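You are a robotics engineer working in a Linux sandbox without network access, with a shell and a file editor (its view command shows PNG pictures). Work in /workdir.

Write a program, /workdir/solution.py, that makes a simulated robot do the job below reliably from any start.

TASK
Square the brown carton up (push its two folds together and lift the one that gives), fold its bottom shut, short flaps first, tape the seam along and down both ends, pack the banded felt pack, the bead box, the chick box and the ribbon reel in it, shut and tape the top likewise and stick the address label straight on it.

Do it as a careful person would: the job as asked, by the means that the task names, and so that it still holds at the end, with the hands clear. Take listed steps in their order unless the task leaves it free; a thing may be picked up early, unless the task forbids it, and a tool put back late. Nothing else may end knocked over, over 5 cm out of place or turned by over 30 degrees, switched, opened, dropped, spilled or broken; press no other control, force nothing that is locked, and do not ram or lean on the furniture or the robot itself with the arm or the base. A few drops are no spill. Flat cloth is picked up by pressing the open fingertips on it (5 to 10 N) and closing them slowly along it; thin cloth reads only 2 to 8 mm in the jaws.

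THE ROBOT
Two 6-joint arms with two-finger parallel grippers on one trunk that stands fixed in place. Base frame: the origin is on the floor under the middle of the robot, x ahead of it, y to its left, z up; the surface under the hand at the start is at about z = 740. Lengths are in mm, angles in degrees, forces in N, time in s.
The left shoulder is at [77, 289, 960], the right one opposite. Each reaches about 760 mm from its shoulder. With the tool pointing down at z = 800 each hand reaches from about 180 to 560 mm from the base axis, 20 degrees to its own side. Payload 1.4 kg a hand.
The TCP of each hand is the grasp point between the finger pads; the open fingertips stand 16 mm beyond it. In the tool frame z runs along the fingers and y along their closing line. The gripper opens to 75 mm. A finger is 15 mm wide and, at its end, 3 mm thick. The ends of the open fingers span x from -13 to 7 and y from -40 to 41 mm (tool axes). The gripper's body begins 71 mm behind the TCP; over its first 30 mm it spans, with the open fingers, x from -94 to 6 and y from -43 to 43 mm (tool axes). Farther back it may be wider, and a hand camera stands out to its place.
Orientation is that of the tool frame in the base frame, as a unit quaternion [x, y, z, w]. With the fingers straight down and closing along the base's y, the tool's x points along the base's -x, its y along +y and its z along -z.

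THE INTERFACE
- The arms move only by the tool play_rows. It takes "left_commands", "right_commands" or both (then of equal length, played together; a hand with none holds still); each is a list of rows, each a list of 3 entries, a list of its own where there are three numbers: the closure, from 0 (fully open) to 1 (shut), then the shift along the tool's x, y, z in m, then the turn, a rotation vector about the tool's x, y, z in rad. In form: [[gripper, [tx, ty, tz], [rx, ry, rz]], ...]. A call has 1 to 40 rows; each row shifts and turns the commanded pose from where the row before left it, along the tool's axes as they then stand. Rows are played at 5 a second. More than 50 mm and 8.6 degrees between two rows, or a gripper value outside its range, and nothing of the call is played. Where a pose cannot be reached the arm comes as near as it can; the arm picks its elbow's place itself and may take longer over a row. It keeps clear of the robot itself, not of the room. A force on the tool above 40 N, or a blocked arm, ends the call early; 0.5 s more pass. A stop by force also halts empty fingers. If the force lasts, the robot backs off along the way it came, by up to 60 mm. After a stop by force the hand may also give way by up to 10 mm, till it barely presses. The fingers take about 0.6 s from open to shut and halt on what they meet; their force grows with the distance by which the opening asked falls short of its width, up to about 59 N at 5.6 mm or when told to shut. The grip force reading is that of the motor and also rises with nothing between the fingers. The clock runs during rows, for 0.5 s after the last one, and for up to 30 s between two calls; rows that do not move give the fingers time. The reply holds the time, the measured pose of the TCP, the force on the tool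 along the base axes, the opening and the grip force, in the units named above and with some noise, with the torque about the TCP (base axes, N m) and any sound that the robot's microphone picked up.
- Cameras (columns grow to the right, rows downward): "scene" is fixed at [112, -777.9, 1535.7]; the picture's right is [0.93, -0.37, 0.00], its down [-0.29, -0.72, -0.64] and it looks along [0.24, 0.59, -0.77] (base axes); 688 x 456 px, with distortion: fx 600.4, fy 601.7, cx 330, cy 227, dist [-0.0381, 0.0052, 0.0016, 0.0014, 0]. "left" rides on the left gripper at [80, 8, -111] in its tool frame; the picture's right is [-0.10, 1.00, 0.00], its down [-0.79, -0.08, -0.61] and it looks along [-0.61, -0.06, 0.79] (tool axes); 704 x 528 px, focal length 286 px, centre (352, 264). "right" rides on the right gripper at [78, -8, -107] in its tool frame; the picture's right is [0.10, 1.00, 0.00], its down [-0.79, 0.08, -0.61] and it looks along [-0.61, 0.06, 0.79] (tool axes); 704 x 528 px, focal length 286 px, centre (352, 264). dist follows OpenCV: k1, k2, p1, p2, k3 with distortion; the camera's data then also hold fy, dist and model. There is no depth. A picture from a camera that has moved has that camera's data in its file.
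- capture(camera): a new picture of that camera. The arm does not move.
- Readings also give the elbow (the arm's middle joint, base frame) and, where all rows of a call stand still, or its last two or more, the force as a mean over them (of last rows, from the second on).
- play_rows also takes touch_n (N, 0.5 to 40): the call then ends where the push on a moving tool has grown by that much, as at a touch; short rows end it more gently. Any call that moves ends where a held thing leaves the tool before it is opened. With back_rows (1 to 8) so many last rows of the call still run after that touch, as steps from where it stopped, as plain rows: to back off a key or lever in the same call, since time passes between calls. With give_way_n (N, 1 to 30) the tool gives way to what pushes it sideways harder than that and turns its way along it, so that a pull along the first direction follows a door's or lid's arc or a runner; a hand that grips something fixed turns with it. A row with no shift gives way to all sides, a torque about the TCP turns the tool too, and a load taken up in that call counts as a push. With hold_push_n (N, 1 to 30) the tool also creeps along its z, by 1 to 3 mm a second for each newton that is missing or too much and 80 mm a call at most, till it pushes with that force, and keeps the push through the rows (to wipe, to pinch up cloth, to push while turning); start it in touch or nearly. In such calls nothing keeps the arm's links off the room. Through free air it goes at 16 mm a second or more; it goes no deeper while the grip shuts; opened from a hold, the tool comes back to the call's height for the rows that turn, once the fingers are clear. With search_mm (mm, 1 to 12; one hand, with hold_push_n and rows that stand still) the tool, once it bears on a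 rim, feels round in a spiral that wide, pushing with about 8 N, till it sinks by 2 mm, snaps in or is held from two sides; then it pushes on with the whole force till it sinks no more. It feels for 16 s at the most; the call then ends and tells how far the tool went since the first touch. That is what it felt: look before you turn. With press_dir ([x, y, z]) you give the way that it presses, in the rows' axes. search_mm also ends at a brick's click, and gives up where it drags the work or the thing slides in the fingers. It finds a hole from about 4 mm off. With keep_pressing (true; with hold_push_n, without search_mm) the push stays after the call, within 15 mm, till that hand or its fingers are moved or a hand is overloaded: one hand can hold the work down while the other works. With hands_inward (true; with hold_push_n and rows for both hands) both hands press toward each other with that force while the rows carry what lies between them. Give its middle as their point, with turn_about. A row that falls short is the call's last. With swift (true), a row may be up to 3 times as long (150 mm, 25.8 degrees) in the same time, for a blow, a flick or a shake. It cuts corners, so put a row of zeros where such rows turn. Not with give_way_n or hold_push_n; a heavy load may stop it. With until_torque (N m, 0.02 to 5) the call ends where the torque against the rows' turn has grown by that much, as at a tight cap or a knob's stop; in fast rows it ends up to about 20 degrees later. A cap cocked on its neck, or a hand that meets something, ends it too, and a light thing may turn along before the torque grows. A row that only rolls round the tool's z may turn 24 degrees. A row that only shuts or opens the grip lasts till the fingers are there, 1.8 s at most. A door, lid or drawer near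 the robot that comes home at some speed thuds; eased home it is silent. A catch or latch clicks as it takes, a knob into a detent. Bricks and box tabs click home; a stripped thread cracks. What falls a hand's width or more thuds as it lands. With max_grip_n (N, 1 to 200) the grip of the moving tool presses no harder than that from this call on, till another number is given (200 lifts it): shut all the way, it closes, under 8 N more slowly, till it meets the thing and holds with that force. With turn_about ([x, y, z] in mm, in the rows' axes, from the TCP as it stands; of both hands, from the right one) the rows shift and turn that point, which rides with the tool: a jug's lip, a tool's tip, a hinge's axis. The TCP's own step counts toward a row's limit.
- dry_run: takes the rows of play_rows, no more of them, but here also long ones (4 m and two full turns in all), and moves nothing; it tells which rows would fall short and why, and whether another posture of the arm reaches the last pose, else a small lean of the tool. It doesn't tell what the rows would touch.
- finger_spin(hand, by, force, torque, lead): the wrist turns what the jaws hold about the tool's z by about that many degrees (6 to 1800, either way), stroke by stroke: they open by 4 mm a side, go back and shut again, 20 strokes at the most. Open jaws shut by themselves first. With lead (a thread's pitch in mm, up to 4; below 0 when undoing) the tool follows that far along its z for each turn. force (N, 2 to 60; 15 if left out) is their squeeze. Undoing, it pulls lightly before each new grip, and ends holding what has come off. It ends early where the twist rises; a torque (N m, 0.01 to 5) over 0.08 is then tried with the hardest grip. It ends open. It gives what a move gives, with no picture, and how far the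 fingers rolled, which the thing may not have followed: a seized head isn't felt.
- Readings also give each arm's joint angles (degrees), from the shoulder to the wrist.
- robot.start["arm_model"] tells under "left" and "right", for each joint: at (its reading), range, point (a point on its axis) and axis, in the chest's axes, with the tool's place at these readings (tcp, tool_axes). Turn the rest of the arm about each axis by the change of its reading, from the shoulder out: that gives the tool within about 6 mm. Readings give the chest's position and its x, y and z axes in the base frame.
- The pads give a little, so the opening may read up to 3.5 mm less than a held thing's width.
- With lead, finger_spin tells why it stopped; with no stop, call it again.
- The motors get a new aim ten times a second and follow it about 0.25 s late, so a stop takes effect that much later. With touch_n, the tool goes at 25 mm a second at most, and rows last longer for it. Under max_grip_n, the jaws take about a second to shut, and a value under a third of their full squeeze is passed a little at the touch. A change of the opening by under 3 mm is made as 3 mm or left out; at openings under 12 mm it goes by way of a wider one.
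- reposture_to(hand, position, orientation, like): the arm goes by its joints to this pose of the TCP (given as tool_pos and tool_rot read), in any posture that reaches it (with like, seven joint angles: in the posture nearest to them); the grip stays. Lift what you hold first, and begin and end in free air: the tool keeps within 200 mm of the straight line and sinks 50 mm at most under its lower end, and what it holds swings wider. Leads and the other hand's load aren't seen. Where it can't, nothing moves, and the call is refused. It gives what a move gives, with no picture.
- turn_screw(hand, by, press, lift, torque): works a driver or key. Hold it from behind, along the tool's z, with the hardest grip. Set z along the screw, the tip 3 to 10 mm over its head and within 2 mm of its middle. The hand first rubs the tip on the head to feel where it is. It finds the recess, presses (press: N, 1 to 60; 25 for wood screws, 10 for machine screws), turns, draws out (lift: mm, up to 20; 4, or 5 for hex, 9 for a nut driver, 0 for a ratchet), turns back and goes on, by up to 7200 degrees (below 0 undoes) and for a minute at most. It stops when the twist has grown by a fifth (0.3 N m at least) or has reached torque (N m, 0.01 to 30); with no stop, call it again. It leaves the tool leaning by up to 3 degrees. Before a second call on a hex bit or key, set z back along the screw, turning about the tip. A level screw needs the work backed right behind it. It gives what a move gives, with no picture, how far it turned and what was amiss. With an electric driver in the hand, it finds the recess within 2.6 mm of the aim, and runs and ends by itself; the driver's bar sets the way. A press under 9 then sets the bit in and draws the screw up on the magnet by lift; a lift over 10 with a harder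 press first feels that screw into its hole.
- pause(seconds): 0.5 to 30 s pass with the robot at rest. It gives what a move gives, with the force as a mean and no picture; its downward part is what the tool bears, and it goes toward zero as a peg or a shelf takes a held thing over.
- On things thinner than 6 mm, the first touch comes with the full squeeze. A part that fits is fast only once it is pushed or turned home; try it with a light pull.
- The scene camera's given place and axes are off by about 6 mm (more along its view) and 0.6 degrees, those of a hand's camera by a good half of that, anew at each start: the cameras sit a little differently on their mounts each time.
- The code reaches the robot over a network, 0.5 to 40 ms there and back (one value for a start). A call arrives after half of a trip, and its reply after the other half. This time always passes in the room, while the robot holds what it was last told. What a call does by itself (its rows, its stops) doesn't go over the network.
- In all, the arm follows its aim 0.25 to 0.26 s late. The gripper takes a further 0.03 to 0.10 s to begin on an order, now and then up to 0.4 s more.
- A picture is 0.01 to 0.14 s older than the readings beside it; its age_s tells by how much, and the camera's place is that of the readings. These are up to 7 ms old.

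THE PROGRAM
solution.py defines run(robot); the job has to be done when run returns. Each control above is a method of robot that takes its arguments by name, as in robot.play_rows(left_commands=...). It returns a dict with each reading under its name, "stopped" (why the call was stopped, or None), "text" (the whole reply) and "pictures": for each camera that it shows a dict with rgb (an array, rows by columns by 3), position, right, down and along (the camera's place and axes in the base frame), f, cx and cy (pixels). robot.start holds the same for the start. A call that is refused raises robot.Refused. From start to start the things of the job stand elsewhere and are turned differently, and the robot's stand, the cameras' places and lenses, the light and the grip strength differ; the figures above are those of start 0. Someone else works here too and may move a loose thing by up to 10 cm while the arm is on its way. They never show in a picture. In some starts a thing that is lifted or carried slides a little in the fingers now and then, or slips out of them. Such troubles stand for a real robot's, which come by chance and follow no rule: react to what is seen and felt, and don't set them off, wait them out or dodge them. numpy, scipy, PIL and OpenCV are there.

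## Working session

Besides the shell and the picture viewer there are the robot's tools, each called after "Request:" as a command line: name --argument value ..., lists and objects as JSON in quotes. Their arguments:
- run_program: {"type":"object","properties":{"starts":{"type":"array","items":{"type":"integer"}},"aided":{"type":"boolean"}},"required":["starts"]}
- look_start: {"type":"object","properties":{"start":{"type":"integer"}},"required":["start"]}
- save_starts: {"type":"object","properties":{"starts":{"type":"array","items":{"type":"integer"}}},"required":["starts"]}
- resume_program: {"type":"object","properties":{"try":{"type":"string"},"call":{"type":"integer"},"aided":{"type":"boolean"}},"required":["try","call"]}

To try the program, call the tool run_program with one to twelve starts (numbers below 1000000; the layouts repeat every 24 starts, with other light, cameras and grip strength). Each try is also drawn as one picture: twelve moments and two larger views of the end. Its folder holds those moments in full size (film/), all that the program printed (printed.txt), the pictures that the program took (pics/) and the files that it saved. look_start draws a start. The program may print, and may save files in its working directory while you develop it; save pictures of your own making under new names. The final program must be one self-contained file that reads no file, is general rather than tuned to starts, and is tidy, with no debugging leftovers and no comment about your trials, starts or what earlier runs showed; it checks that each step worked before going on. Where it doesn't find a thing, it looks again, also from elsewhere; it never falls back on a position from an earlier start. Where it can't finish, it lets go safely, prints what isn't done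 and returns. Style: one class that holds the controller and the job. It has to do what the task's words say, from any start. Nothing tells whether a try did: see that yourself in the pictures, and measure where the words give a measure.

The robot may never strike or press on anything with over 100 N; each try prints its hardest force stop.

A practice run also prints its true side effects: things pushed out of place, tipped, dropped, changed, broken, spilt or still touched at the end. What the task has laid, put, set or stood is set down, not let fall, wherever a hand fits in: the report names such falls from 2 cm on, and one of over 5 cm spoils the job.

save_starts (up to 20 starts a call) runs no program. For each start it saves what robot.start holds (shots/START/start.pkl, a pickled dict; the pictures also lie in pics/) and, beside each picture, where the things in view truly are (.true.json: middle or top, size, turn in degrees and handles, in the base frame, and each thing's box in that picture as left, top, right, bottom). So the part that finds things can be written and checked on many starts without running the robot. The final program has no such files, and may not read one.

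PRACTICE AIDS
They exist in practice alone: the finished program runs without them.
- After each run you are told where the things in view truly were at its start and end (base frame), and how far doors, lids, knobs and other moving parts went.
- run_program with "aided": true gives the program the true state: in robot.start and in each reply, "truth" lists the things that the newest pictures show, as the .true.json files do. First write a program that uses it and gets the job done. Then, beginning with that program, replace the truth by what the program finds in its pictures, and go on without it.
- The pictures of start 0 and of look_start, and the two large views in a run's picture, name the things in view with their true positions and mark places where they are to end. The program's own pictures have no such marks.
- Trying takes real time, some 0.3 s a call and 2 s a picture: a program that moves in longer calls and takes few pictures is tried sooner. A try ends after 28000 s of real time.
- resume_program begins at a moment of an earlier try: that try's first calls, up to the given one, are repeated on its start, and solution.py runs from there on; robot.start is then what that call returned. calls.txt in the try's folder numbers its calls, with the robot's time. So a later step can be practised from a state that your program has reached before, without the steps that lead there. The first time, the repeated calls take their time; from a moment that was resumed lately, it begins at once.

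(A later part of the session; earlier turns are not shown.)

```bash
cd /workdir; cat dev.py x3.py fk.sh ed.py; cat solution.py; cat fake.py
```

```text
"dev layer: truth, logging, resume"
import sys,os,glob,pickle,builtins,time,traceback
exec(compile(''.join(open(f).read() for f in sorted(glob.glob('/workdir/src/*.py'))),'/workdir/core.py','exec'))
open('/workdir/core.py','w').write(''.join(open(f).read() for f in sorted(glob.glob('/workdir/src/*.py'))))
A=vec
INRUN='/runs/' in os.getcwd(); _log=open('log.txt','w') if INRUN else sys.stdout
def print(*a,**k): builtins.print(*a,**k,file=_log,flush=True)
def f0(v): return '['+' '.join('%.0f'%x for x in np.ravel(v))+']'
def f1(v): return '['+' '.join('%.1f'%x for x in np.ravel(v))+']'
def f2(v): return '['+' '.join('%.2f'%x for x in np.ravel(v))+']'
CAL0={'left':(A(-0.52,0.84,-0.10,0.68,0.69,1.11),A(-2.13,-2.05,5.12),A(-0.30,-0.34,6.84,0.12,-0.18,-0.04)),'right':(A(0.65,0.14,0.44,-0.97,2.31,0.85),A(3.71,2.62,-2.31),A(11.12,1.28,-12.51,-0.02,-0.42,-0.07))}
CAL1={'left':(A(-1.39,0.88,0,-1.26,-0.17,-0.90),A(-13.17,-8.39,0.87),A(-3.61,-3.27,-2.15,-0.24,0.17,0.02)),'right':(A(-0.08,-0.75,0.52,-5.53,0.48,0.76),A(-21.67,1.47,-0.17),A(-4.33,0.26,6.04,-0.08,-0.05,0.06))}
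def load_state(run,call):
    return pickle.load(open(glob.glob('/workdir/runs/%03d_*/state/%d.pk'%(run,call))[0],'rb'))
class Any:
    def __init__(s,v): s.v=v
    def __repr__(s): return "any"
    __array_ufunc__=None
    __lt__=__gt__=__le__=__ge__=lambda a,b:True
class Mock:
    "kinematic stand-in for the robot"
    class Refused(Exception): pass
    def __init__(s,start): s.start=start; s.r=dict(start); s.P=None
    def play_rows(s,**kw):
        r={k:v for k,v in s.r.items() if 'reach' not in k}; r['stopped']=None; r['heard']='rip snap'
        for h in SIDE:
            for i,(g,t,w) in enumerate(kw.get(h+'_commands',[])):
                assert np.linalg.norm(t)<=.05 and np.linalg.norm(w)<=.1501,(t,w)
                p,R=s.P[h]; p=p+R@A(*t)*1000; R=R@Rotation.from_rotvec(w).as_matrix(); q=inverse(h,p,R)
                if (q<LOWEST-A(0,0,17,0,0,0)).any() or (q>HIGHEST).any(): r[h+' hand out of reach']=(i,f0(p),f0(q)); break
                s.P[h]=(p,R); r[h+'_joint angles']=list(np.insert(q,2,0)); r[h+'_grip_width']=75*(1-g); r[h+'_tool_pos']=p; r[h+'_tool_rot']=Rotation.from_matrix(R).as_quat()
        r['t']+=.5+.2*max(len(kw.get(h+'_commands',[])) for h in SIDE); s.r=r; return r
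    def pause(s,seconds): return s.r
    def capture(s,camera): return dict(s.r,pictures={camera:pickle.load(open('/workdir/shots/1/start.pkl','rb'))['pictures'][camera]})
class Dev(Packer):
    def __init__(s,robot,cal=None,at=None):
        "at=(run,call): resume"
        if robot is None:
            if isinstance(at,tuple): st=load_state(*at); robot=Mock(st['reading'])
            else:
                import json; r=pickle.load(open('/workdir/shots/%d/start.pkl'%(at if at is not None else 1),'rb')); r['truth']=[t for j in glob.glob('/workdir/shots/%d/pics/*.true.json'%(at if at is not None else 1)) for t in json.load(open(j))['things']]; robot=Mock(r)
        super().__init__(robot); s.T={}; s.calls=0; s.mem={}; s.verbose=True
        if isinstance(at,tuple):
            try: s.__dict__.update(load_state(*at))
            except IndexError:
                print('no state'); s.calls=at[1]
                for h in SIDE: s.opening[h]=s.reading[h+'_grip_width']
            s.reading=robot.start
        for h,c in (cal or {}).items(): s.error[h]=s.calibration[h]=np.concatenate(c) if len(c)==3 else c
        if isinstance(robot,Mock): robot.P={h:forward(h,s.aim[h])[:2] for h in SIDE}
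        s.heed(); s.dirty=False
    def heed(s):
        t=s.reading.get('truth') or []; s.T.update({x['name']:x for x in t}); s.fresh={x['name'] for x in t}
    def save(s):
        if INRUN and s.dirty:
            os.makedirs('state',exist_ok=True); d={k:v for k,v in s.__dict__.items() if k not in('robot','verbose','watch') and not callable(v)}; d['reading']={k:v for k,v in s.reading.items() if k!='pictures'}
            if 'after' in d: d['aim']={**d['aim'],**d.pop('after')}
            pickle.dump(d,open('state/%d.pk'%s.calls,'wb')); s.dirty=False
    def call(s,name,**kw):
        r=super().call(name,**kw); s.calls+=1; s.heed(); s.dirty=True
        extra={k:v for k,v in r.items() if not k.startswith(('left_','right_','chest','left joints','right joints','stopped')) and k not in('t','taken','text','truth','pictures','arm_model') and v!='rip snap'}
        if extra.get('heard')=='rip': extra.pop('heard')
        if r.get('stopped') or extra: print('  !!',s.calls,(r.get('stopped') or '')[:200],extra)
        if name!='play_rows': s.save()
        return r
    def play(s,*a,**k):
        ok=super().play(*a,**k); s.save(); return ok
    def jaws(s,*a,**k):
        w=super().jaws(*a,**k); s.save(); return Any(w) if isinstance(s.robot,Mock) else w
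    watch=False
    def follow(s,W,knots,*a,**k):
        knots=list(knots)
        for ks in([[n] for n in knots] if s.watch==2 else [knots]):
            super().follow(W,ks,*a,**k)
            if s.watch: print('k%d'%ks[-1],*[f0(s.pose(h,None,TIP)[0]-s.pose(h,W[h]['q'][ks[-1]],TIP)[0])+f0(s.push(h,TIP)) for h in SIDE if h in W],end=' '); s.show()
    def say(s,*a): print('%3d %5.1f'%(s.calls,s.reading['t']),*a)
    def snap(s,cam,name=None):
        pic=s.call('capture',camera=cam)['pictures'][cam]; s.save()
        if name and INRUN: cv2.imwrite(name+'.png',pic['rgb'][...,::-1]); pickle.dump(dict(pic=pic,q={h:s.angles(h) for h in SIDE},truth=s.reading.get('truth')),open(name+'.pkl','wb'))
        return pic
    def flaps(s):
        return ' '.join('%s:%.0f'%(''.join(w[0] for w in n.split()[2:]),t['now']) for n,t in sorted(s.T.items()) if n in s.fresh and 'now' in t and abs(t['now'])>0.6 and 'back wall' not in n and 'left wall' not in n)
    def true_box(s):
        T=s.T; th=[T[k]['now'] for k in('brown carton left wall','brown carton right wall') if k in s.fresh]; th=th[0] if th else 90
        ct,st=cos(th),sin(th); M=[];W=[]
        wall={'front':A(-75*ct,75*st+1.75,0),'back':A(75*ct,-75*st-1.75,0),'left':A(-110-1.75*st,-1.75*ct,0),'right':A(110+1.75*st,1.75*ct,0)}
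        for k,p in wall.items():
            nm='brown carton' if k=='front' else 'brown carton %s wall'%k
            if nm in s.fresh: M.append(p); W.append(T[nm]['centre'])
            for end,sg in(('top',1),('bottom',-1)):
                nm='brown carton %s %s flap'%(k,end)
                if nm in s.fresh: M.append(p+Z*sg*(48 if k in('front','back') else 44.9)); W.append(T[nm]['pivot'])
        if len(M)<3: return np.zeros(3),np.eye(3)
        M,W=np.array(M),np.array(W,float); R=Rotation.align_vectors(W-W.mean(0),M-M.mean(0))[0].as_matrix()
        return W.mean(0)-R@M.mean(0),R
    def true_skew(s):
        c,B=s.true_box(); U=upright(c,B)[1]; th=[s.T[k]['now'] for k in('brown carton left wall','brown carton right wall') if k in s.fresh]; th=th[0] if th else 90
        d=U.T@B@A(-cos(th),sin(th),0); return arctan(d[0]*np.sign(d[1]),abs(d[1]))
    def show(s,name=None,cam='scene'):
        if name is not None: s.snap(cam,name)
        c,B=s.true_box(); s.say('BOX',f0(c),'az%.0f'%(arctan(B[1,0],B[0,0])%180),'' if abs(B[2,2])>.9995 else 'x'+f2(B[:,0])+'z'+f2(B[:,2]),s.flaps()); return c,B
    def true_flat(s):
        t=s.T['brown carton']; return A(*t['centre'][:2],740),turn(Z,t['yaw'])
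    def true_gun(s):
        t=s.T['red tape gun']; G=turn(Z,t['yaw']); return A(*t['centre'])+G@A(141.5,-49.5,0),G
    def roll(s,lane,along,height,tilt,*a,**k):
        super().roll(lane,along,height,tilt,*a,**k)
        if s.watch:
            c,B=upright(*s.true_box()); B=B*A(-1,-1,1); p,R=s.pose('right',None,s.gun_in_hand[0]); G=R@s.gun_in_hand[1]; Gb=B.T@G
            slip=f0(G.T@(A(*s.T['red tape gun']['centre'])-p)-A(-141.5,49.5,0)) if 'red tape gun' in s.fresh else '?'
            s.say('%4d %3d %3d'%(along,height,tilt),'at',f0(B.T@(p-c)),'tau%.0f'%arctan(Gb[0,0],-Gb[2,0]),'F',f1(lane['force']),'sh',f0(lane['shift']),'slip',slip,'box',f0(B.T@(c-lane['box'][0])),'%.0f'%(arctan(B[1,0],B[0,0])),s.flaps(),'gap%.0f'%s.arms_gap('left',s.angles('left'),s.angles('right')))
    def look_again(s,name,ways):
        if isinstance(s.robot,Mock): return 0
        s.snap(list(ways)[0])
        if name=='carton':
            c,B=s.true_box(); old=s.box; B=frame(Z,B[:,0]*np.sign(B[:,0]@old[1][:,0])); s.box=(c,B); return np.linalg.norm(c-old[0])
        old=s.blocks[name]; t=s.T['banded '*(name=='felt pack')+name]; s.blocks[name]=(A(*t['centre']),turn(Z,t['yaw']),GOODS[name]); return np.linalg.norm(old[0]-s.blocks[name][0])
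    def goods(s):
        c,B=upright(*s.true_box())
        s.say(*['%s %s %.0f%s;'%(n.split()[-2],f0(B.T@(A(*t['centre'])-c)+Z*(c[2]-740)),t['yaw']-arctan(B[1,0],B[0,0]),'' if n in s.fresh else '(old)') for n,t in s.T.items() if n.replace('banded ','') in GOODS])
    def true_things(s):
        for n,t in s.T.items():
            if 'size' in t and 'centre' in t and 'carton' not in n and 'label' not in n and 'gun' not in n: s.blocks[n.replace('banded ','')]=(A(*t['centre']),turn(Z,t['yaw']),A(*t['size'])/2)
        if 'address label' in s.T:
            t=s.T['address label']; R=turn(Z,t['yaw']); s.blocks['feeder']=(A(*t['centre'][:2],778)+R@A(0,15,0),R,A(60,72,40))
def guarded(f):
    def run(robot):
        try: f(robot)
        except Exception: print(traceback.format_exc()[-900:])
    return run
from dev import *
def rep(g,W):
    for h,w in W.items():
        R=g.pose(h,w['q'])[1]; print('  ',h,'cost %.1f'%w['cost'],'margin %.0f'%margin(w['aims']).min(),'z',f2(R[0,:,2]),f2(R[-1,:,2]),'x',f2(R[0,:,0]),f2(R[-1,:,0]),'steps',f0(angle_between(R[1:],R[:-1])))
def errs(g,W,k): return ' '.join(f0(g.pose(h,None,TIP)[0]-g.pose(h,W[h]['q'][k],TIP)[0])+f1(g.push(h,TIP)) for h in W)
def stand(x,y,az,z=864): return A(x,y,z),frame(Z,-heading(az))
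def carry(g,start,goal,roll,ends,fine=True):
    t=time.time(); W=g.plan_carry(start,goal,roll,ends); rep(g,W); print('plan %.1f s'%(time.time()-t))
    g.arrive(W,g.surroundings()+[whole_carton(start,ends)]); n=len(W['left']['q'])
    for ks in ([[1,2]]+[[k] for k in range(3,n-2)]+[[n-2,n-1]] if fine else [list(range(1,n))]):
        g.follow(W,ks,mm=10,deg=3.5); c,B=g.true_box(); print(*[f0(B.T@(g.pose(h,None,TIP)[0]-c)) for h in SIDE],errs(g,W,ks[-1]),end=''); g.show()
def why(g,hand,knots,point,opening,beside=None,touching=False,rigid=False):
    "which knots have no pose, and the best margins"
    able=True
    for i,k in enumerate(knots):
        q=g.solve(hand,k['place'],k['axes'],point).reshape(-1,6); room=np.minimum(margin(q),margin(g.loaded(hand,q,k.get('force',0*Z),point))); room=np.where(np.isfinite(k.get('dislike',0)+room),room,-99)
        ok=room>1.5; gap=np.full(len(q),-99.); ag=gap.copy()
        if ok.any():
            gap[ok]=g.clearance(hand,q[ok],k['blocks'],opening,touching)
            if beside is not None: ag[ok]=g.arms_gap(hand,q[ok],beside['q'][i] if isinstance(beside,dict) else beside,opening)
        fin=(gap>0)&((ag>ARMS_APART) if beside is not None else True); able=able&fin if rigid else fin
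        print('   knot',i,'reach',ok.sum(),'free',(gap>0).sum(),'apart',fin.sum(),'rigid',able.sum(),'margin %.0f gap %.0f arms %.0f'%(room.max(),gap.max(),ag[gap>0].max() if (gap>0).any() else -99),f0(q[room.argmax()]))
def explain(g):
    "make plan print why it fails"
    old=g.plan
    def plan(hand,knots,point,opening,beside=None,rigid=False,touching=False):
        w=old(hand,knots,point,opening,beside,rigid,touching)
        if w is None: print(' no way',hand); why(g,hand,knots,point,opening,beside,touching,rigid)
        return w
    g.plan=plan
def fold(g,box,names,steps,others,mock=False,fine=True,watch=30,w=30,along={},back=True):
    "steps: (deg, r, force, rise)"
    K={h:[hook_knot(box,names[h],d,r,f,g.surroundings()+open_carton(box,others),w,along.get(h,0),up) for d,r,f,up in steps] for h in names}
    t=time.time(); W=g.plan_both('fold',{h:dict(knots=K[h],point=TIP,opening=w,touching=True) for h in SIDE}) if len(names)==2 else {h:g.plan_one(h,'fold',K[h],TIP,w,touching=True) for h in names}
    W={h:W[h] for h in SIDE if h in W}; rep(g,W); print('plan %.1f s'%(time.time()-t))
    g.arrive(W,g.surroundings()+open_carton(box,{**{n:0 for n in FLAPS},**others})); n=len(steps)
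    for ks in ([[k] for k in range(1,n)] if fine else [list(range(1,n))]):
        g.follow(W,ks); k=ks[-1]; print(steps[k][0],errs(g,W,k),end=''); c,B=g.show()
        if not mock and (np.linalg.norm(c-box[0])>watch or abs(B[:,0]@box[1][:,1])>.25): return False
    return True
SHORT={'left':'left','right':'right'}; LONG={'left':'far','right':'near'}
def press(g,box,names,steps,others,mock=False,watch=30,w=0):
    "steps: (deg, r, force)"
    K={h:[fold_knot(box,names[h],d,r,f,g.surroundings()+open_carton(box,{**others,**{n:max(d,0) for n in names.values()}})) for d,r,f in steps] for h in names}
    t=time.time(); W=g.plan_both('fold',{h:dict(knots=K[h],point=TIP,opening=w,touching=True) for h in SIDE})
    W={h:W[h] for h in SIDE if h in W}; rep(g,W); print('plan %.1f s'%(time.time()-t))
    g.arrive(W,g.surroundings()+open_carton(box,{**{n:0 for n in FLAPS},**others})); n=len(steps)
    for k in g.track(W,range(1,n)):
        print(steps[k][0],errs(g,W,k),end=''); c,B=g.show()
        if not mock and (np.linalg.norm(c-box[0])>watch or abs(B[:,0]@box[1][:,1])>.25): return None
    return W
def look(g,hand,target,dist=260,name=None,dirs=None,blocks=None):
    cam=A(80,0,-111); view=apply(ATTITUDES,unit(A(-.12,0,1)))
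    w=g.plan_one(hand,'look',[dict(place=target-dist*view,axes=ATTITUDES,blocks=blocks or g.surroundings(),dislike=0 if dirs is None else 30*(1-view@unit(dirs)))],cam,g.opening[hand])
    g.travel({hand:w['q'][0]},blocks=blocks); return g.snap(hand,name)
def cross(b): return upright(b[0],b[1][:,[1,0,2]])
def lie(g,name=None,crosswise=False):
    "truth of a lying carton in lying() axes"
    c,B=g.show(name); z=B[:,2]*np.sign(B[0,2]); y=B[:,0 if crosswise else 1]; y=-y*np.sign(y[2]); return c,np.column_stack([np.cross(y,z),y,z])
def loud(g):
    old=g.arrive
    def arrive(W,*a):
        if all('cost' in w for w in W.values()): rep(g,W)
        old(W,*a)
    g.arrive=arrive
#!/bin/bash
cd /tmp && python3 -c "
import runpy; runpy.run_path('/workdir/solution.py')['run'](None)" 2>&1 | tail -n ${1:-25}
def sub(f,*pairs):
    f='/workdir/src/'+[n for n in sorted(__import__('os').listdir('/workdir/src')) if n.startswith(str(f))][0] if isinstance(f,int) else f
    s=open(f).read()
    for a,b in zip(pairs[::2],pairs[1::2]):
        assert a in s,(f,a); s=s.replace(a,b)
    open(f,'w').write(s)
def cut(f,a,b,new):
    f='/workdir/src/'+[n for n in sorted(__import__('os').listdir('/workdir/src')) if n.startswith(str(f))][0] if isinstance(f,int) else f
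    s=open(f).read(); i=s.index(a); j=s.index(b,i+1) if b else len(s); open(f,'w').write(s[:i]+new+s[j:])
import sys; sys.path.insert(0,'/workdir')
from x3 import *
@guarded
def run(robot):
    g=Dev(robot,None,at=1); g.blocks['things']=(A(500,0,780),np.eye(3),A(450,900,45)); g.blocks['back']=(A(800,-250,885),np.eye(3),A(190,330,145))
    for h in('right','left'):
        g.park(OTHER[h])
        for i,q in enumerate(SURVEY[h]):
            g.travel({h:A(*q)}); a=g.angles(h); g.snap(h,'%s%d'%(h[0],i)); g.say(h,i,f1(g.angles(h)-a))
    g.snap('scene','scene')
"kinematic mock: python3 fake.py START [file]"
import sys,pickle,json,os,runpy,glob
sys.path.insert(0,'/workdir'); k=int(sys.argv[1]); f=os.path.abspath(sys.argv[2] if len(sys.argv)>2 else 'solution.py')
os.makedirs('/tmp/fk',exist_ok=True); os.chdir('/tmp/fk')
from lib import *
import lib
class Fake:
    class Refused(Exception): pass
    def __init__(s):
        s.start=pickle.load(open('/workdir/shots/%d/start.pkl'%k,'rb')); T={}
        for j in glob.glob('/workdir/shots/%d/pics/*.true.json'%k):
            for t in json.load(open(j))['things']: T[t['name']]=t
        s.start['truth']=list(T.values()); s.r=dict(s.start); s.r['stopped']=None
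        s.P={h:fk0(h,np.delete(np.array(s.start[h+'_joint angles'],float),2)) for h in SIDE}
    def play_rows(s,**kw):
        r=dict(s.r); r['stopped']=None; r.pop('pictures',None); r.pop('arm_model',None)
        for h in SIDE:
            for i,(g,t,w) in enumerate(kw.get(h+'_commands',[])):
                assert np.linalg.norm(t)<=.05 and np.linalg.norm(w)<=.1501,(t,w)
                p,R=s.P[h]; p=p+R@A(*t)*1000; R=R@Rot.from_rotvec(w).as_matrix(); q,m=ik0(h,p,R)
                if m<0: r[h+' hand out of reach']=(i,f0(p),q); break
                s.P[h]=(p,R); r[h+'_joint angles']=list(np.insert(q,2,0)); r[h+'_grip_width']=75*(1-g); r[h+'_tool_pos']=p; r[h+'_tool_rot']=Rot.from_matrix(R).as_quat()
                p1,R1=fk(h,q)
                if 'touch_n' in kw and (p1+R1@TIP)[2]<740: r['stopped']="stopped in row %d row's line asked"%(i+1); break
        r['t']+=.5+.2*max(len(kw.get(h+'_commands',[])) for h in SIDE); s.r={a:b for a,b in r.items() if 'reach' not in a}; return r
    def pause(s,seconds): return s.r
    def capture(s,camera): return dict(s.r,pictures={camera:dict(s.start['pictures'][camera])})
runpy.run_path(f)['run'](Fake())
```

View /workdir/v/lay.png

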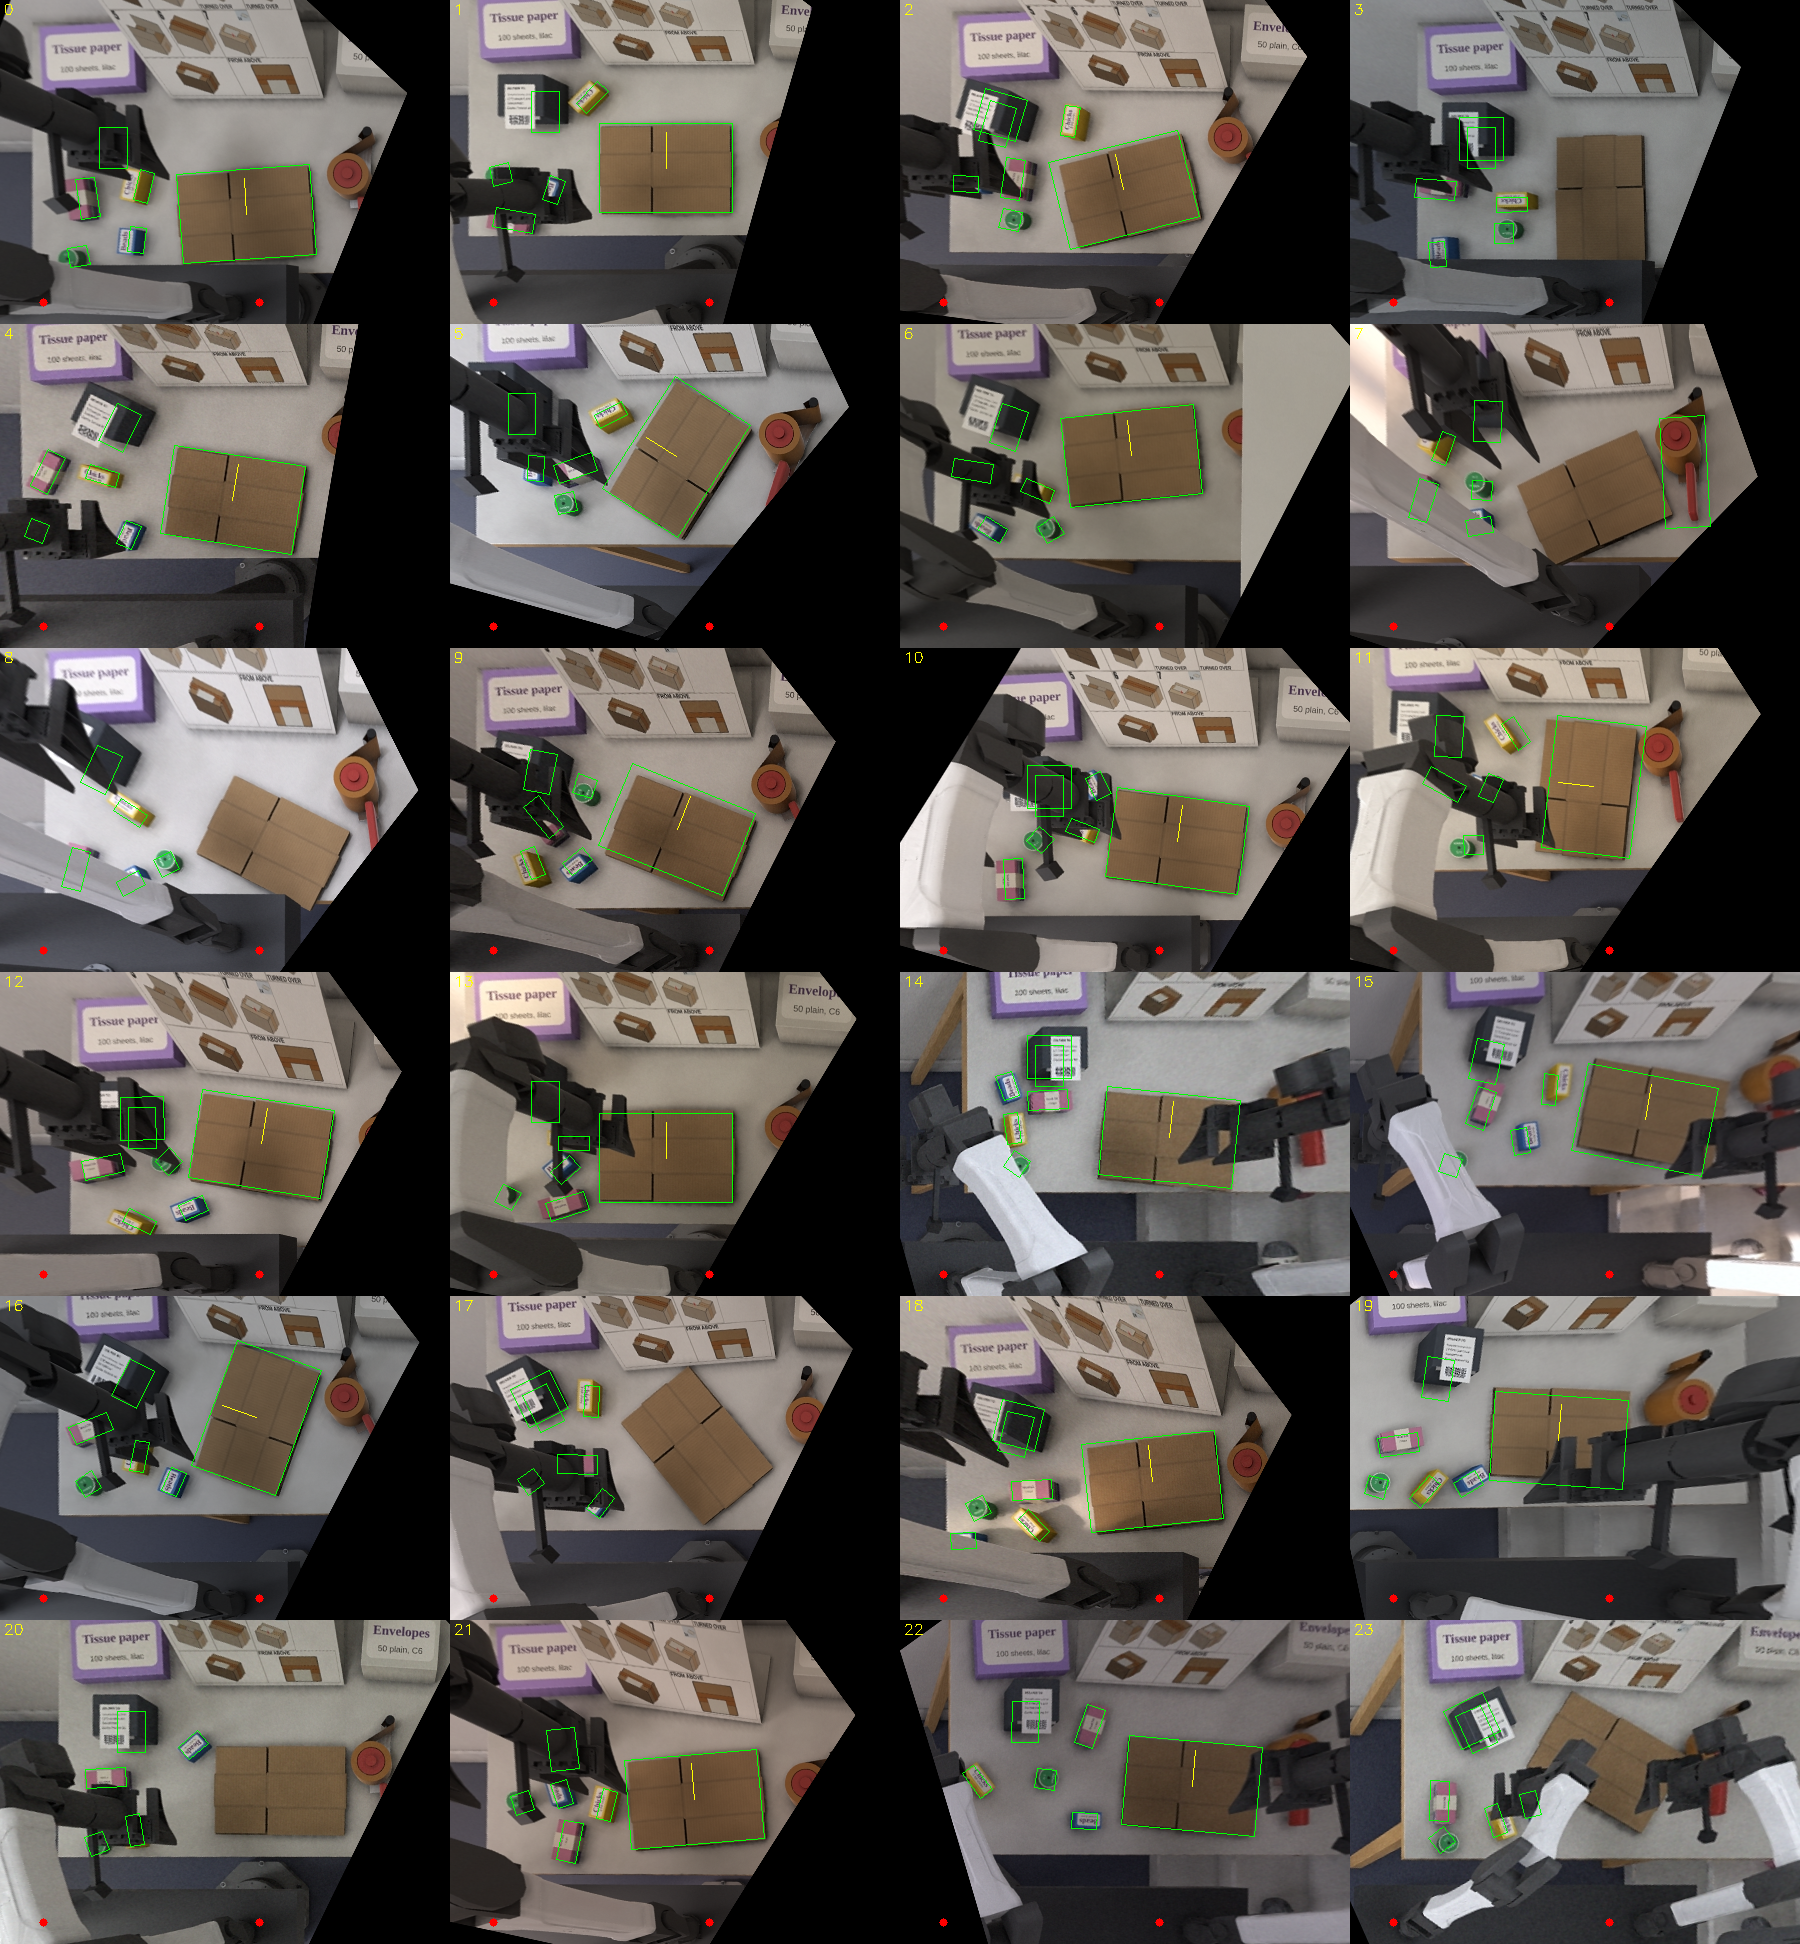

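```bash
cd /workdir; cat per.py maps.py; ls runs | tail -20; python3 - <<'E'
import json,glob
T={}
for j in glob.glob('shots/1/pics/*.true.json'):
    for t in json.load(open(j))['things']: T[t['name']]=t
for n,t in T.items():
    if 'flap' in n or 'wall' in n: continue
    print({k:v for k,v in t.items() if k!='box'})
E
```

```text
"offline perception helpers"
from x3 import *
import re as _re
NAMES={'flat carton':'brown carton','gun':'red tape gun','feeder':'address label','felt pack':'banded felt pack','bead box':'bead box','chick box':'chick box','ribbon reel':'ribbon reel'}
def load(d,pat='[lr][0-9].pkl'):
    g=Dev(None,None,at=1); V=[]; T={}
    for f in sorted(glob.glob(d+'/'+pat)):
        D=pickle.load(open(f,'rb')); h={'l':'left','r':'right'}[os.path.basename(f)[0]]
        g.call=lambda *a,**k:dict(pictures={h:D['pic']}); g.angles=lambda hh:D['q'][hh]
        V.append(g.view(h)); T.update({t['name']:t for t in D['truth'] or []})
    del g.call,g.angles
    P={}
    for n,m in NAMES.items():
        if m in T:
            t=T[m]; p=A(*t['centre'][:2],t['yaw']); R=turn(Z,t['yaw'])[:2,:2]
            if n=='gun': p[:2]+=R@A(141.5,-49.5)
            if n=='feeder': p[:2]+=R@A(0,30)
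            P[n]=p
    if 'flat carton' not in P:
        a,b=A(*T['brown carton front bottom flap']['pivot']),A(*T['brown carton front top flap']['pivot']); P['flat carton']=A(*((a+b)/2)[:2],arctan(*(b-a)[1::-1])-90)
    return g,V,P
def draw(g,v,models,res,scale=1):
    im=np.uint8(np.clip(v.rgb*150,0,255))[...,::-1].copy()
    if scale!=1: im=cv2.resize(im,None,fx=scale,fy=scale,interpolation=cv2.INTER_CUBIC)
    o,ax=v.camera(g.error[v.hand])
    for n,m in models.items():
        B=m['shape'](res[n][0]); e=v.outline(m['colour'])
        for c,R,h in B:
            S=np.array(np.meshgrid(*[(-1,1)]*3)).reshape(3,-1).T; Pw=c+(S*h)@R.T
            if ((Pw-o)@ax[:,2]).min()<20: continue
            u=(v.pixels(Pw,g.error[v.hand])+.5)*scale-.5
            cv2.polylines(im,[cv2.convexHull(np.int32(u*16))],True,(255,255,0),1,cv2.LINE_AA,4)
        if e.shape[1]:
            miss=286*ray_gaps(np.tile(o,(e.shape[1],1)),e[0]@ax.T,B); u=(v.middle+v.focal*e[0,:,:2]/e[0,:,2:]+.5)*scale-.5
            for p,mm in zip(u,miss): cv2.circle(im,tuple(int(round(x)) for x in p),1,(0,200,0) if abs(mm)<1.5 else (0,0,255) if mm>0 else (255,0,255),-1)
    return im
def sheet(ims,cols,name='o',scale=1):
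    ims=ims+[ims[0]*0]*(-len(ims)%cols); im=np.vstack([np.hstack(ims[i:i+cols]) for i in range(0,len(ims),cols)])
    cv2.imwrite('/workdir/v/%s.png'%name,cv2.resize(im,None,fx=scale,fy=scale,interpolation=cv2.INTER_AREA))
from per import *
def px(p): p=np.asarray(p,float); return np.stack([(460-p[...,1])/4,(760-p[...,0])/4],-1)
def base(inl): return cv2.cvtColor(np.uint8(np.where(inl>0,np.minimum(150+inl*2,230),40))[::-1,::-1],cv2.COLOR_GRAY2BGR)
def blk(im,b,col,w=1):
    c,R,h=b; S=np.array(np.meshgrid(*[(-1,1)]*3)).reshape(3,-1).T; cv2.polylines(im,[cv2.convexHull(np.int32(px(c+(S*h)@R.T)*16))],True,col,w,cv2.LINE_AA,4)
if __name__=='__main__':
    I=[]
    for d in sorted(glob.glob('/workdir/runs/08[34]_*'),key=lambda d:int(d.split('start')[1])):
        E,R,_,inl=pickle.load(open(d+'/fit.pk','rb')); im=base(inl)
        for n,p in R.items():
            for b in bulk(n,p).values(): blk(im,b,(0,100,0))
        blk(im,whole_carton(standing((405,-110),140,127),(FLAP,FLAP)),(0,0,255)); cv2.putText(im,d.split('start')[1],(3,15),0,.5,(0,255,255)); I.append(im)
    sheet(I,5,scale=1.2)
076_start1
077_start1
078_start1
079_start1
080_start1
081_start1
082_start1
083_start1
083_start7
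084_start0
084_start10
084_start11
084_start12
084_start2
084_start3
084_start4
084_start5
084_start6
084_start8
084_start9
{'name': 'brown carton', 'centre': [433.0, -105.0, 742.0], 'size': [220.0, 96.0, 4.0], 'yaw': -90.0, 'tilt': 0, 'foot_top_z': [740.0, 743.0]}
{'name': 'banded felt pack', 'centre': [288.0, 242.0, 753.0], 'size': [111.0, 53.0, 26.0], 'yaw': 80.0, 'tilt': 0, 'foot_top_z': [740.0, 766.0]}
{'name': 'brown carton inside', 'top': [391.0, -105.0, 818.0], 'size': [208.0, 138.0], 'yaw': -90.0}
{'name': 'bead box', 'centre': [372.0, 131.0, 754.0], 'size': [70.0, 45.0, 28.0], 'yaw': 160.0, 'tilt': 0, 'foot_top_z': [740.0, 768.0]}
{'name': 'chick box', 'centre': [629.0, 25.0, 757.0], 'size': [85.0, 40.0, 35.0], 'yaw': 136.0, 'tilt': 0, 'foot_top_z': [740.0, 775.0]}
{'name': 'ribbon reel', 'centre': [415.0, 279.0, 752.0], 'size': [54.0, 54.0, 24.0], 'yaw': 103.0, 'tilt': 0, 'foot_top_z': [740.0, 764.0]}
{'name': 'address label', 'centre': [588.0, 155.0, 815.0], 'size': [76.0, 114.0, 0.0], 'yaw': -90.0, 'tilt': 0, 'foot_top_z': [814.0, 816.0]}
```

```bash
cd /workdir; cp -r src st/src_2300; python3 - <<'E'
from ed import *
cut(30,'    def approach(self','    def settle(','''    def begin(self, name, planner):
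        ways = planner()
        if not all(ways.values()):
            raise Trouble(f"the hands find no way to the {name}")
        self.park(*[hand for hand in SIDE if hand not in ways and not self.holding[hand]])
        self.arrive(ways)
        return ways

    def approach(self, name, planner):
        """Go to the start of ways to a thing and look at it from there; tells the ways for where it is then."""
        ways = self.begin(name, planner)
        for _ in range(4):
            before = self.corners(name)
            if not self.glance(name, ways):
                self.locate(name)
            elif name == "carton":
                return ways
            ways = self.begin(name, planner)
            if np.linalg.norm(self.corners(name) - before, axis=1).max() < 15:
                return ways
        raise Trouble(f"the {name} doesn't stay put")

''')
sub(30,'self.white, self.places = {}, {}','self.white, self.places = {}, {}\n        self.box = self.bends = self.inland = None')
sub(35,'''    def tour(self):''','''    def expect(self, box, upper, lower, skew=0.0):
        """Note the opened carton's pose, the angles of its flaps and its skew."""
        self.box, self.bends = box, np.r_[skew, upper, lower]
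        self.forget("carton")
        self.blocks.update({f"carton {number}": block for number, block in enumerate(placed(panels(skew, upper, lower), *box))})

    def model(self, name):
        return carton_model(self.box, self.bends) if name == "carton" else rigid_model(name, self.places[name])

    def adopt(self, name, arguments):
        if name == "carton":
            centre, axes = self.box
            self.expect((vec(*arguments[:2], centre[2]), turn(Z, arguments[2]) @ axes), arguments[4:8], arguments[8:], arguments[3])
        else:
            self.note(name, arguments)

    def corners(self, name):
        """Points that move with a thing."""
        model = self.model(name)
        return np.array([centre for centre, _, _ in model["shape"](model["guess"])[:4]])

    def overview(self, target):
        """Views of a spot from afar, one from each hand that is free."""
        sight, tasks = ATTITUDES @ SIGHT, {}
        for hand in SIDE:
            if not self.holding[hand]:
                wish = unit(unit((target - vec(60, 300 * SIDE[hand], 0)) * vec(1, 1, 0)) - 1.5 * Z)
                dislike = 40 * (1 - sight @ wish) + 3 * (1 + ATTITUDES[:, :, 0] @ frame(wish, Z)[:, 0] * -1)
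                tasks[hand] = dict(knots=[dict(place=target - 340 * sight, axes=ATTITUDES, dislike=dislike, blocks=self.surroundings())],
                                   point=CAMERA, opening=STROKE)
        ways = self.plan_both("look", tasks) if len(tasks) == 2 else {
            hand: self.plan_one(hand, "look", **task) for hand, task in tasks.items()}
        self.arrive(ways)
        return [self.view(hand) for hand in ways]

    def glance(self, name, hands):
        """Look at a thing from where the hands are; tells whether it shows near its place."""
        views, model = [self.view(hand) for hand in hands], self.model(name)
        score, arguments = self.best_fit(views, model, [0 * Z], SLACK)
        if name == "carton":
            self.error = dict(self.calibration)
            return score > FAIR_MATCH and np.abs(arguments - model["guess"])[:3] @ vec(1, 1, 2) < 20
        if score > FAIR_MATCH:
            self.note(name, arguments)
        return score > FAIR_MATCH

    def locate(self, name):
        """Look at a thing from afar; where it doesn't show near its place, search for it, at last from all round."""
        model = self.model(name)
        for look in (lambda: self.overview(self.corners(name).mean(0)), self.tour):
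            views = look()
            score, arguments = self.best_fit(views, model, [0 * Z])
            if score < GOOD_MATCH:
                other = self.best_fit(views, model, SHIFTS) if name == "carton" else self.find(views, name)
                score, arguments = other if other[0] > score + 0.05 else (score, arguments)
            if score > FAIR_MATCH:
                return self.adopt(name, self.right_way_round(views, arguments) if name == "flat carton" else arguments)
        raise Trouble(f"the {name} can't be found as it should be")

    def tour(self):''')
sub(28,'FAIR_MATCH = 0.5','FAIR_MATCH, GOOD_MATCH = 0.5, 0.8\nSHIFTS = [70 * heading(deg) for deg in range(0, 360, 60)] + [25 * Z, -25 * Z]')
cut('dev.py','    def look_again(','    def goods(','''    def view(s,hand):
        v=super().view(hand); s.save()
        if INRUN: pickle.dump(dict(pic=s.reading['pictures'][hand],hand=hand,q=s.angles(hand),truth=s.reading.get('truth')),open('v%03d.pkl'%s.calls,'wb')) if s.keep else 0
        return v
    keep=True
    def best_fit(s,views,model,shifts,*a):
        r=super().best_fit(views,model,shifts,*a)
        if s.verbose: s.say('   fit',model['colour'],len(views),'x%d'%len(shifts),'%.2f'%r[0],f0(r[1]))
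        return r
    def glance(s,name,hands): return True if isinstance(s.robot,Mock) else super().glance(name,hands)
    def locate(s,name):
        if isinstance(s.robot,Mock): s.overview(s.corners(name).mean(0)); return
        super().locate(name)
        if name=='carton' and s.T: s.show(); s.say('   skew %.0f'%s.true_skew())
''')
E
cat > solution.py <<'E'
import sys; sys.path.insert(0,'/workdir')
from x3 import *
@guarded
def run(robot):
    g=Dev(robot,None,at=1); g.blocks['things']=(A(500,0,780),np.eye(3),A(450,900,45)); g.blocks['back']=(A(800,-250,885),np.eye(3),A(190,330,145))
    V=g.tour()
    if robot is None: g.calibration,R=pickle.load(open('/workdir/runs/083_start1/fit.pk','rb'))[:2]; g.error=g.calibration; [g.note(n,p) for n,p in R.items()]
    else: g.verbose=False; g.say(g.survey(V)); g.verbose=True
    g.forget('things'); g.blocks['back']=(A(900,-250,885),np.eye(3),A(190,330,145))
    g.say({n:f0(p) for n,p in g.places.items()})
    g.glance('flat carton',[]) if 0 else 0
    def planner(): return g.squaring(on_table(g.places['flat carton']),[(2,0,0,14,0)]*3,dict.fromkeys(SIDE,vec(55,20,-11)))
    g.approach('flat carton',planner)
    flat=g.open_up(on_table(g.places['flat carton']),70); g.overbend(flat)
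    g.expect(lying(flat[0][:2],g.places['flat carton'][2]+180),[0]*4,[0]*4); g.locate('carton')
    b=g.box; g.forget('carton'); g.stand_up(b,standing((405,-110),140,127),(FLAP,FLAP),OUTSIDE)
    g.expect(upright(*standing((405,-110),140,127)),[0]*4,[0]*4); g.locate('carton')
    def gl(*a):
        type(g).arrive(g,*a); g.glance('carton',a[0])
    g.arrive=gl; g.fold_short(g.box,g.bends[0]); del g.arrive
    g.expect(g.box,[40,40,0,0],[0]*4); g.locate('carton')
    g.arrive=gl; g.crease_short(g.box); del g.arrive
    g.expect(g.box,[90,90,0,0],[0]*4); g.locate('carton')
    g.arrive=gl; g.fold_long(g.box); del g.arrive
    g.expect(g.box,[90,90,47,47],[0]*4); g.locate('carton')
E
time ./fk.sh
```

```text
 38  52.6 {'flat carton': '[446 -100 -90]', 'gun': '[627 -555 5]', 'feeder': '[631 161 -90]', 'ribbon reel': '[428 284 4]', 'felt pack': '[301 247 80]', 'bead box': '[385 136 160]', 'chick box': '[642 31 136]'}
real	0m11.749s
user	0m10.610s
sys	0m2.114s
```

Request:
run_program --starts '[1]' --aided true

```text
start 1: the program ran to its end; ended at 281 s after 119 calls; force stops 0; side effects: none; picture: runs/085_start1/film.png
truly, at the start (base frame, mm): brown carton middle [433.0, -105.0, 742.0], turned -90.0 degrees; banded felt pack middle [288.0, 242.0, 753.0], turned 80.0 degrees; brown carton inside top [391.0, -105.0, 818.0], turned -90.0 degrees; bead box middle [372.0, 131.0, 754.0], turned 160.0 degrees; chick box middle [629.0, 25.0, 757.0], turned 136.0 degrees; ribbon reel middle [415.0, 279.0, 752.0], turned 103.0 degrees; address label middle [588.0, 155.0, 815.0], turned -90.0 degrees; brown carton left bottom flap middle [351.0, -70.0, 748.0], turned to 0.0 degrees (shut 90.0, open 0.0); brown carton front bottom flap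 middle [347.0, -105.0, 742.0], turned to 0.0 degrees (shut 90.0, open 0.0); brown carton left wall middle [433.0, -70.0, 748.0], turned to 2.0 degrees (shut 90.0, open 0.0); brown carton back bottom flap middle [347.0, -255.0, 751.0], turned to 0.0 degrees (shut 90.0, open 0.0); brown carton back wall middle [433.0, -255.0, 751.0], turned to 178.0 degrees (shut 90.0, open 0.0); brown carton right bottom flap middle [351.0, -290.0, 744.0], turned to -0.0 degrees (shut 90.0, open 0.0); brown carton left top flap middle [515.0, -70.0, 748.0], turned to 0.0 degrees (shut 90.0, open 0.0); brown carton front top flap middle [519.0, -105.0, 742.0], turned to 0.0 degrees (shut 90.0, open 0.0); brown carton right wall middle [433.0, -290.0, 744.0], turned to 2.0 degrees (shut 90.0, open 0.0)
truly, at the end (base frame, mm): brown carton middle [319.0, -170.0, 864.0], turned -38.0 degrees; banded felt pack middle [288.0, 242.0, 753.0], turned 80.0 degrees; brown carton inside top [366.0, -109.0, 906.0], turned -38.0 degrees; bead box middle [372.0, 131.0, 754.0], turned 160.0 degrees; chick box middle [629.0, 25.0, 757.0], turned 136.0 degrees; ribbon reel middle [415.0, 279.0, 752.0], turned 103.0 degrees; address label middle [588.0, 155.0, 815.0], turned -90.0 degrees; brown carton front bottom flap middle [337.0, -148.0, 938.0], turned to 48.2 degrees (shut 90.0, open 0.0); brown carton left bottom flap middle [308.0, -64.0, 907.0], turned to 91.2 degrees (shut 90.0, open 0.0); brown carton back bottom flap middle [396.0, -70.0, 939.0], turned to 45.2 degrees (shut 90.0, open 0.0); brown carton left wall middle [278.0, -41.0, 864.0], turned to 90.2 degrees (shut 90.0, open 0.0); brown carton right bottom flap middle [424.0, -154.0, 907.0], turned to 91.2 degrees (shut 90.0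, open 0.0); brown carton back wall middle [413.0, -48.0, 864.0], turned to 89.8 degrees (shut 90.0, open 0.0); brown carton right wall middle [454.0, -178.0, 864.0], turned to 90.2 degrees (shut 90.0, open 0.0); brown carton front top flap middle [319.0, -170.0, 778.0], turned to 0.7 degrees (shut 90.0, open 0.0); brown carton right top flap middle [454.0, -178.0, 782.0], turned to 0.0 degrees (shut 90.0, open 0.0)
truly, parts that move: brown carton left bottom flap turns from 90 (shut) to 0 (open) degrees: 0 at the start, 0 to 150.3 on the way, 91.2 at the end; brown carton front bottom flap turns from 90 (shut) to 0 (open) degrees: 0 at the start, 0 to 82.6 on the way, 48.2 at the end; brown carton left wall turns from 90 (shut) to 0 (open) degrees: 2 at the start, 2 to 135 on the way, 90.2 at the end; brown carton back bottom flap turns from 90 (shut) to 0 (open) degrees: 0 at the start, -17.8 to 77.8 on the way, 45.2 at the end; brown carton back wall turns from 90 (shut) to 0 (open) degrees: 178 at the start, 45 to 178 on the way, 89.8 at the end; brown carton right bottom flap turns from 90 (shut) to 0 (open) degrees: -0 at the start, -0 to 150.2 on the way, 91.2 at the end; brown carton left top flap turns from 90 (shut) to 0 (open) degrees: 0 at the start, 0 to 0 on the way, -0 at the end; brown carton front top flap turns from 90 (shut) to 0 (open) degrees: 0 at the start, -0.4 to 1.6 on the way, 0.7 at the end
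```

```bash
cd /workdir; cat $(./last.sh)/log.txt
```

```text
 38  55.9 {'flat carton': np.float64(0.9952912464500456), 'gun': np.float64(0.9815125256770476), 'feeder': np.float64(0.8029723991507431), 'ribbon reel': np.float64(0.8917651187273363), 'felt pack': np.float64(0.9766717946870964), 'bead box': np.float64(0.7041826631642756), 'chick box': np.float64(0.7299823914567223)}
 38  55.9 {'flat carton': '[452 -100 -90]', 'gun': '[634 -554 6]', 'feeder': '[636 161 -90]', 'ribbon reel': '[432 284 4]', 'felt pack': '[306 247 80]', 'bead box': '[390 135 160]', 'chick box': '[647 31 136]'}
 41  70.1    fit carton 2 x1 0.99 [451 -101 -90]
 60 124.7    fit carton 2 x1 0.94 [449 -177 3 4 -1 -0 -0 -1 -0 -0 -4 7]
 60 124.7 BOX [428 -181 819] az93 x[0.04 -1.00 -0.00]z[1.00 0.04 0.00] fbf:1 rw:93
 60 124.7    skew 85
 70 155.5    fit carton 2 x1 0.97 [393 -105 1 1 2 -0 -7 5 -1 -1 -2 -0]
 70 155.5 BOX [372 -107 864] az140  bbf:-3 fbf:1 ftf:2 rw:90
 70 155.5    skew 1
 73 163.4    fit carton 2 x1 0.98 [392 -103 -1 -0 -0 1 -4 1 -0 -1 -2 -1]
 86 184.8    fit carton 2 x1 0.94 [393 -105 2 4 47 42 -8 4 -3 0 0 0]
 86 184.8 BOX [373 -106 864] az140  bbf:-3 fbf:1 ftf:1 lbf:51 rbf:47 rw:88
 86 184.8    skew 2
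 89 191.8    fit carton 2 x1 0.95 [394 -102 -2 2 48 51 -5 3 -2 -1 1 0]
101 231.7    fit carton 2 x1 0.95 [388 -109 -0 -1 90 90 -8 3 -3 0 0 -1]
101 231.7 BOX [368 -110 864] az141  bbf:-3 fbf:1 ftf:1 lbf:91 rbf:91 rw:92
101 231.7    skew -2
104 241.1    fit carton 2 x1 0.98 [390 -106 -2 -3 90 90 -4 1 -3 -0 1 -1]
119 281.1    fit carton 2 x1 0.96 [390 -103 -0 -1 90 90 48 43 -6 0 0 -5]
119 281.1 BOX [366 -109 864] az142  bbf:45 fbf:48 ftf:1 lbf:91 rbf:91 rw:90
119 281.1    skew -0
```

```bash
cd /workdir
python3 - <<'E'
from ed import *
sub(20,'''    return centre, frame(Z, axes[:, 0] * -np.sign(axes[1, 0]))''','''    return centre, frame(Z, axes[:, 0] * np.sign(axes[:, 0] @ (X - Y)))''')
sub(80,'A way on which the left hand lowers','A way on which the right hand lowers','''        return {**self.plan_one("left", f"put the {name} in", knots, 0 * Z, 2 * half[1] + 7), "opening": 0}''','''        way = self.plan("right", knots, 0 * Z, 2 * half[1] + 7, PARKED)
        return way and {**way, "opening": 0}''')
E
cat > /tmp/s1.py <<'E'
import sys; sys.path.insert(0,'/workdir')
from x3 import *
g=Dev(None,None,at=1); g.blocks['back']=(A(830,-250,885),np.eye(3),A(190,330,145))
def grip(name):
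    half=GOODS[name]; tool=DOWN; depth=min(13,2*half[2]-5); tip=TIP+(4 if half[0]>half[1] else -1)*X
    position=(half[2]-depth)*Z-tool@tip
    point, held = tool.T @ (-position) * vec(1, 0, 1), frame(tool[2] * vec(1, 0, 1), X + 0.01 * Z)
    b=filled(half); g.load['right']=np.column_stack([point + b[:, :3] @ held.T, b[:, 3]]); return point,held
for x,y in((340,-290),(380,-290),(420,-290),(460,-290),(380,-220),(420,-220),(420,-150),(380,-150)):
    row=[]
    for d in(-40,-20,0,20,40):
        az=180+arctan(y+300,x-60)+d; box=(A(x,y,790),frame(Z,-heading(az))); out=[]
        for name in GOODS:
            w=g.plan_stow(box,name,grip(name)); out.append('--' if not w else '%.0f'%w['cost'])
        row.append('%3.0f:'%az+'/'.join(out))
    print(x,y,'  '.join(row))
E
time python3 /tmp/s1.py
```

```text
340 -290 142:22/10/26/8  162:23/10/22/8  182:25/10/20/8  202:--/10/19/8  222:--/10/19/8
380 -290 142:22/10/26/8  162:23/10/22/8  182:25/10/20/7  202:--/10/19/8  222:--/10/19/8
420 -290 142:22/10/27/8  162:23/10/22/8  182:25/10/20/7  202:--/10/19/7  222:--/10/19/8
460 -290 141:22/10/27/8  161:23/10/22/8  181:25/10/20/8  201:--/10/19/7  221:--/10/19/7
380 -220 154:22/10/26/8  174:23/10/22/8  194:25/10/20/7  214:--/10/19/7  234:--/10/19/8
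420 -220 153:22/10/27/8  173:23/10/22/8  193:25/10/20/7  213:--/10/19/7  233:--/10/19/8
420 -150 163:22/10/27/8  183:23/10/22/8  203:25/10/20/8  223:--/10/19/7  243:--/10/19/7
380 -150 165:22/10/27/8  185:23/10/22/8  205:25/10/20/7  225:--/10/19/7  245:--/10/19/8
real	0m6.498s
user	0m6.284s
sys	0m0.350s
```

```bash
cd /workdir; python3 - <<'E'
s=open('/tmp/s1.py').read()
s=s.replace('((340,-290),(380,-290),(420,-290),(460,-290),(380,-220),(420,-220),(420,-150),(380,-150))','((405,-110),(420,-150),(420,-200))').replace('(-40,-20,0,20,40)','(-80,-70,-60,-50,-30)')
s=s.replace("'%.0f'%w['cost']","'%.0f(%.0f)'%(w['cost'],g.pose('right',w['q'][-1])[0][2]-740)")
open('/tmp/s2.py','w').write(s)
E
time python3 /tmp/s2.py
```

```text
405 -110 129:22(46)/10(72)/--/--  139:22(46)/10(72)/--/--  149:22(46)/10(72)/--/25(79)  159:22(46)/10(72)/--/9(79)  179:22(46)/10(72)/23(61)/8(79)
420 -150 123:22(46)/10(72)/--/--  133:22(46)/10(72)/--/--  143:22(46)/10(72)/--/23(79)  153:22(46)/10(72)/--/9(79)  173:22(46)/10(72)/23(61)/8(79)
420 -200 116:22(46)/10(72)/--/--  126:22(46)/10(72)/--/--  136:22(46)/10(72)/--/16(79)  146:22(46)/10(72)/--/8(79)  166:22(46)/10(72)/23(61)/8(79)
real	0m2.116s
user	0m2.206s
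sys	0m0.080s
```

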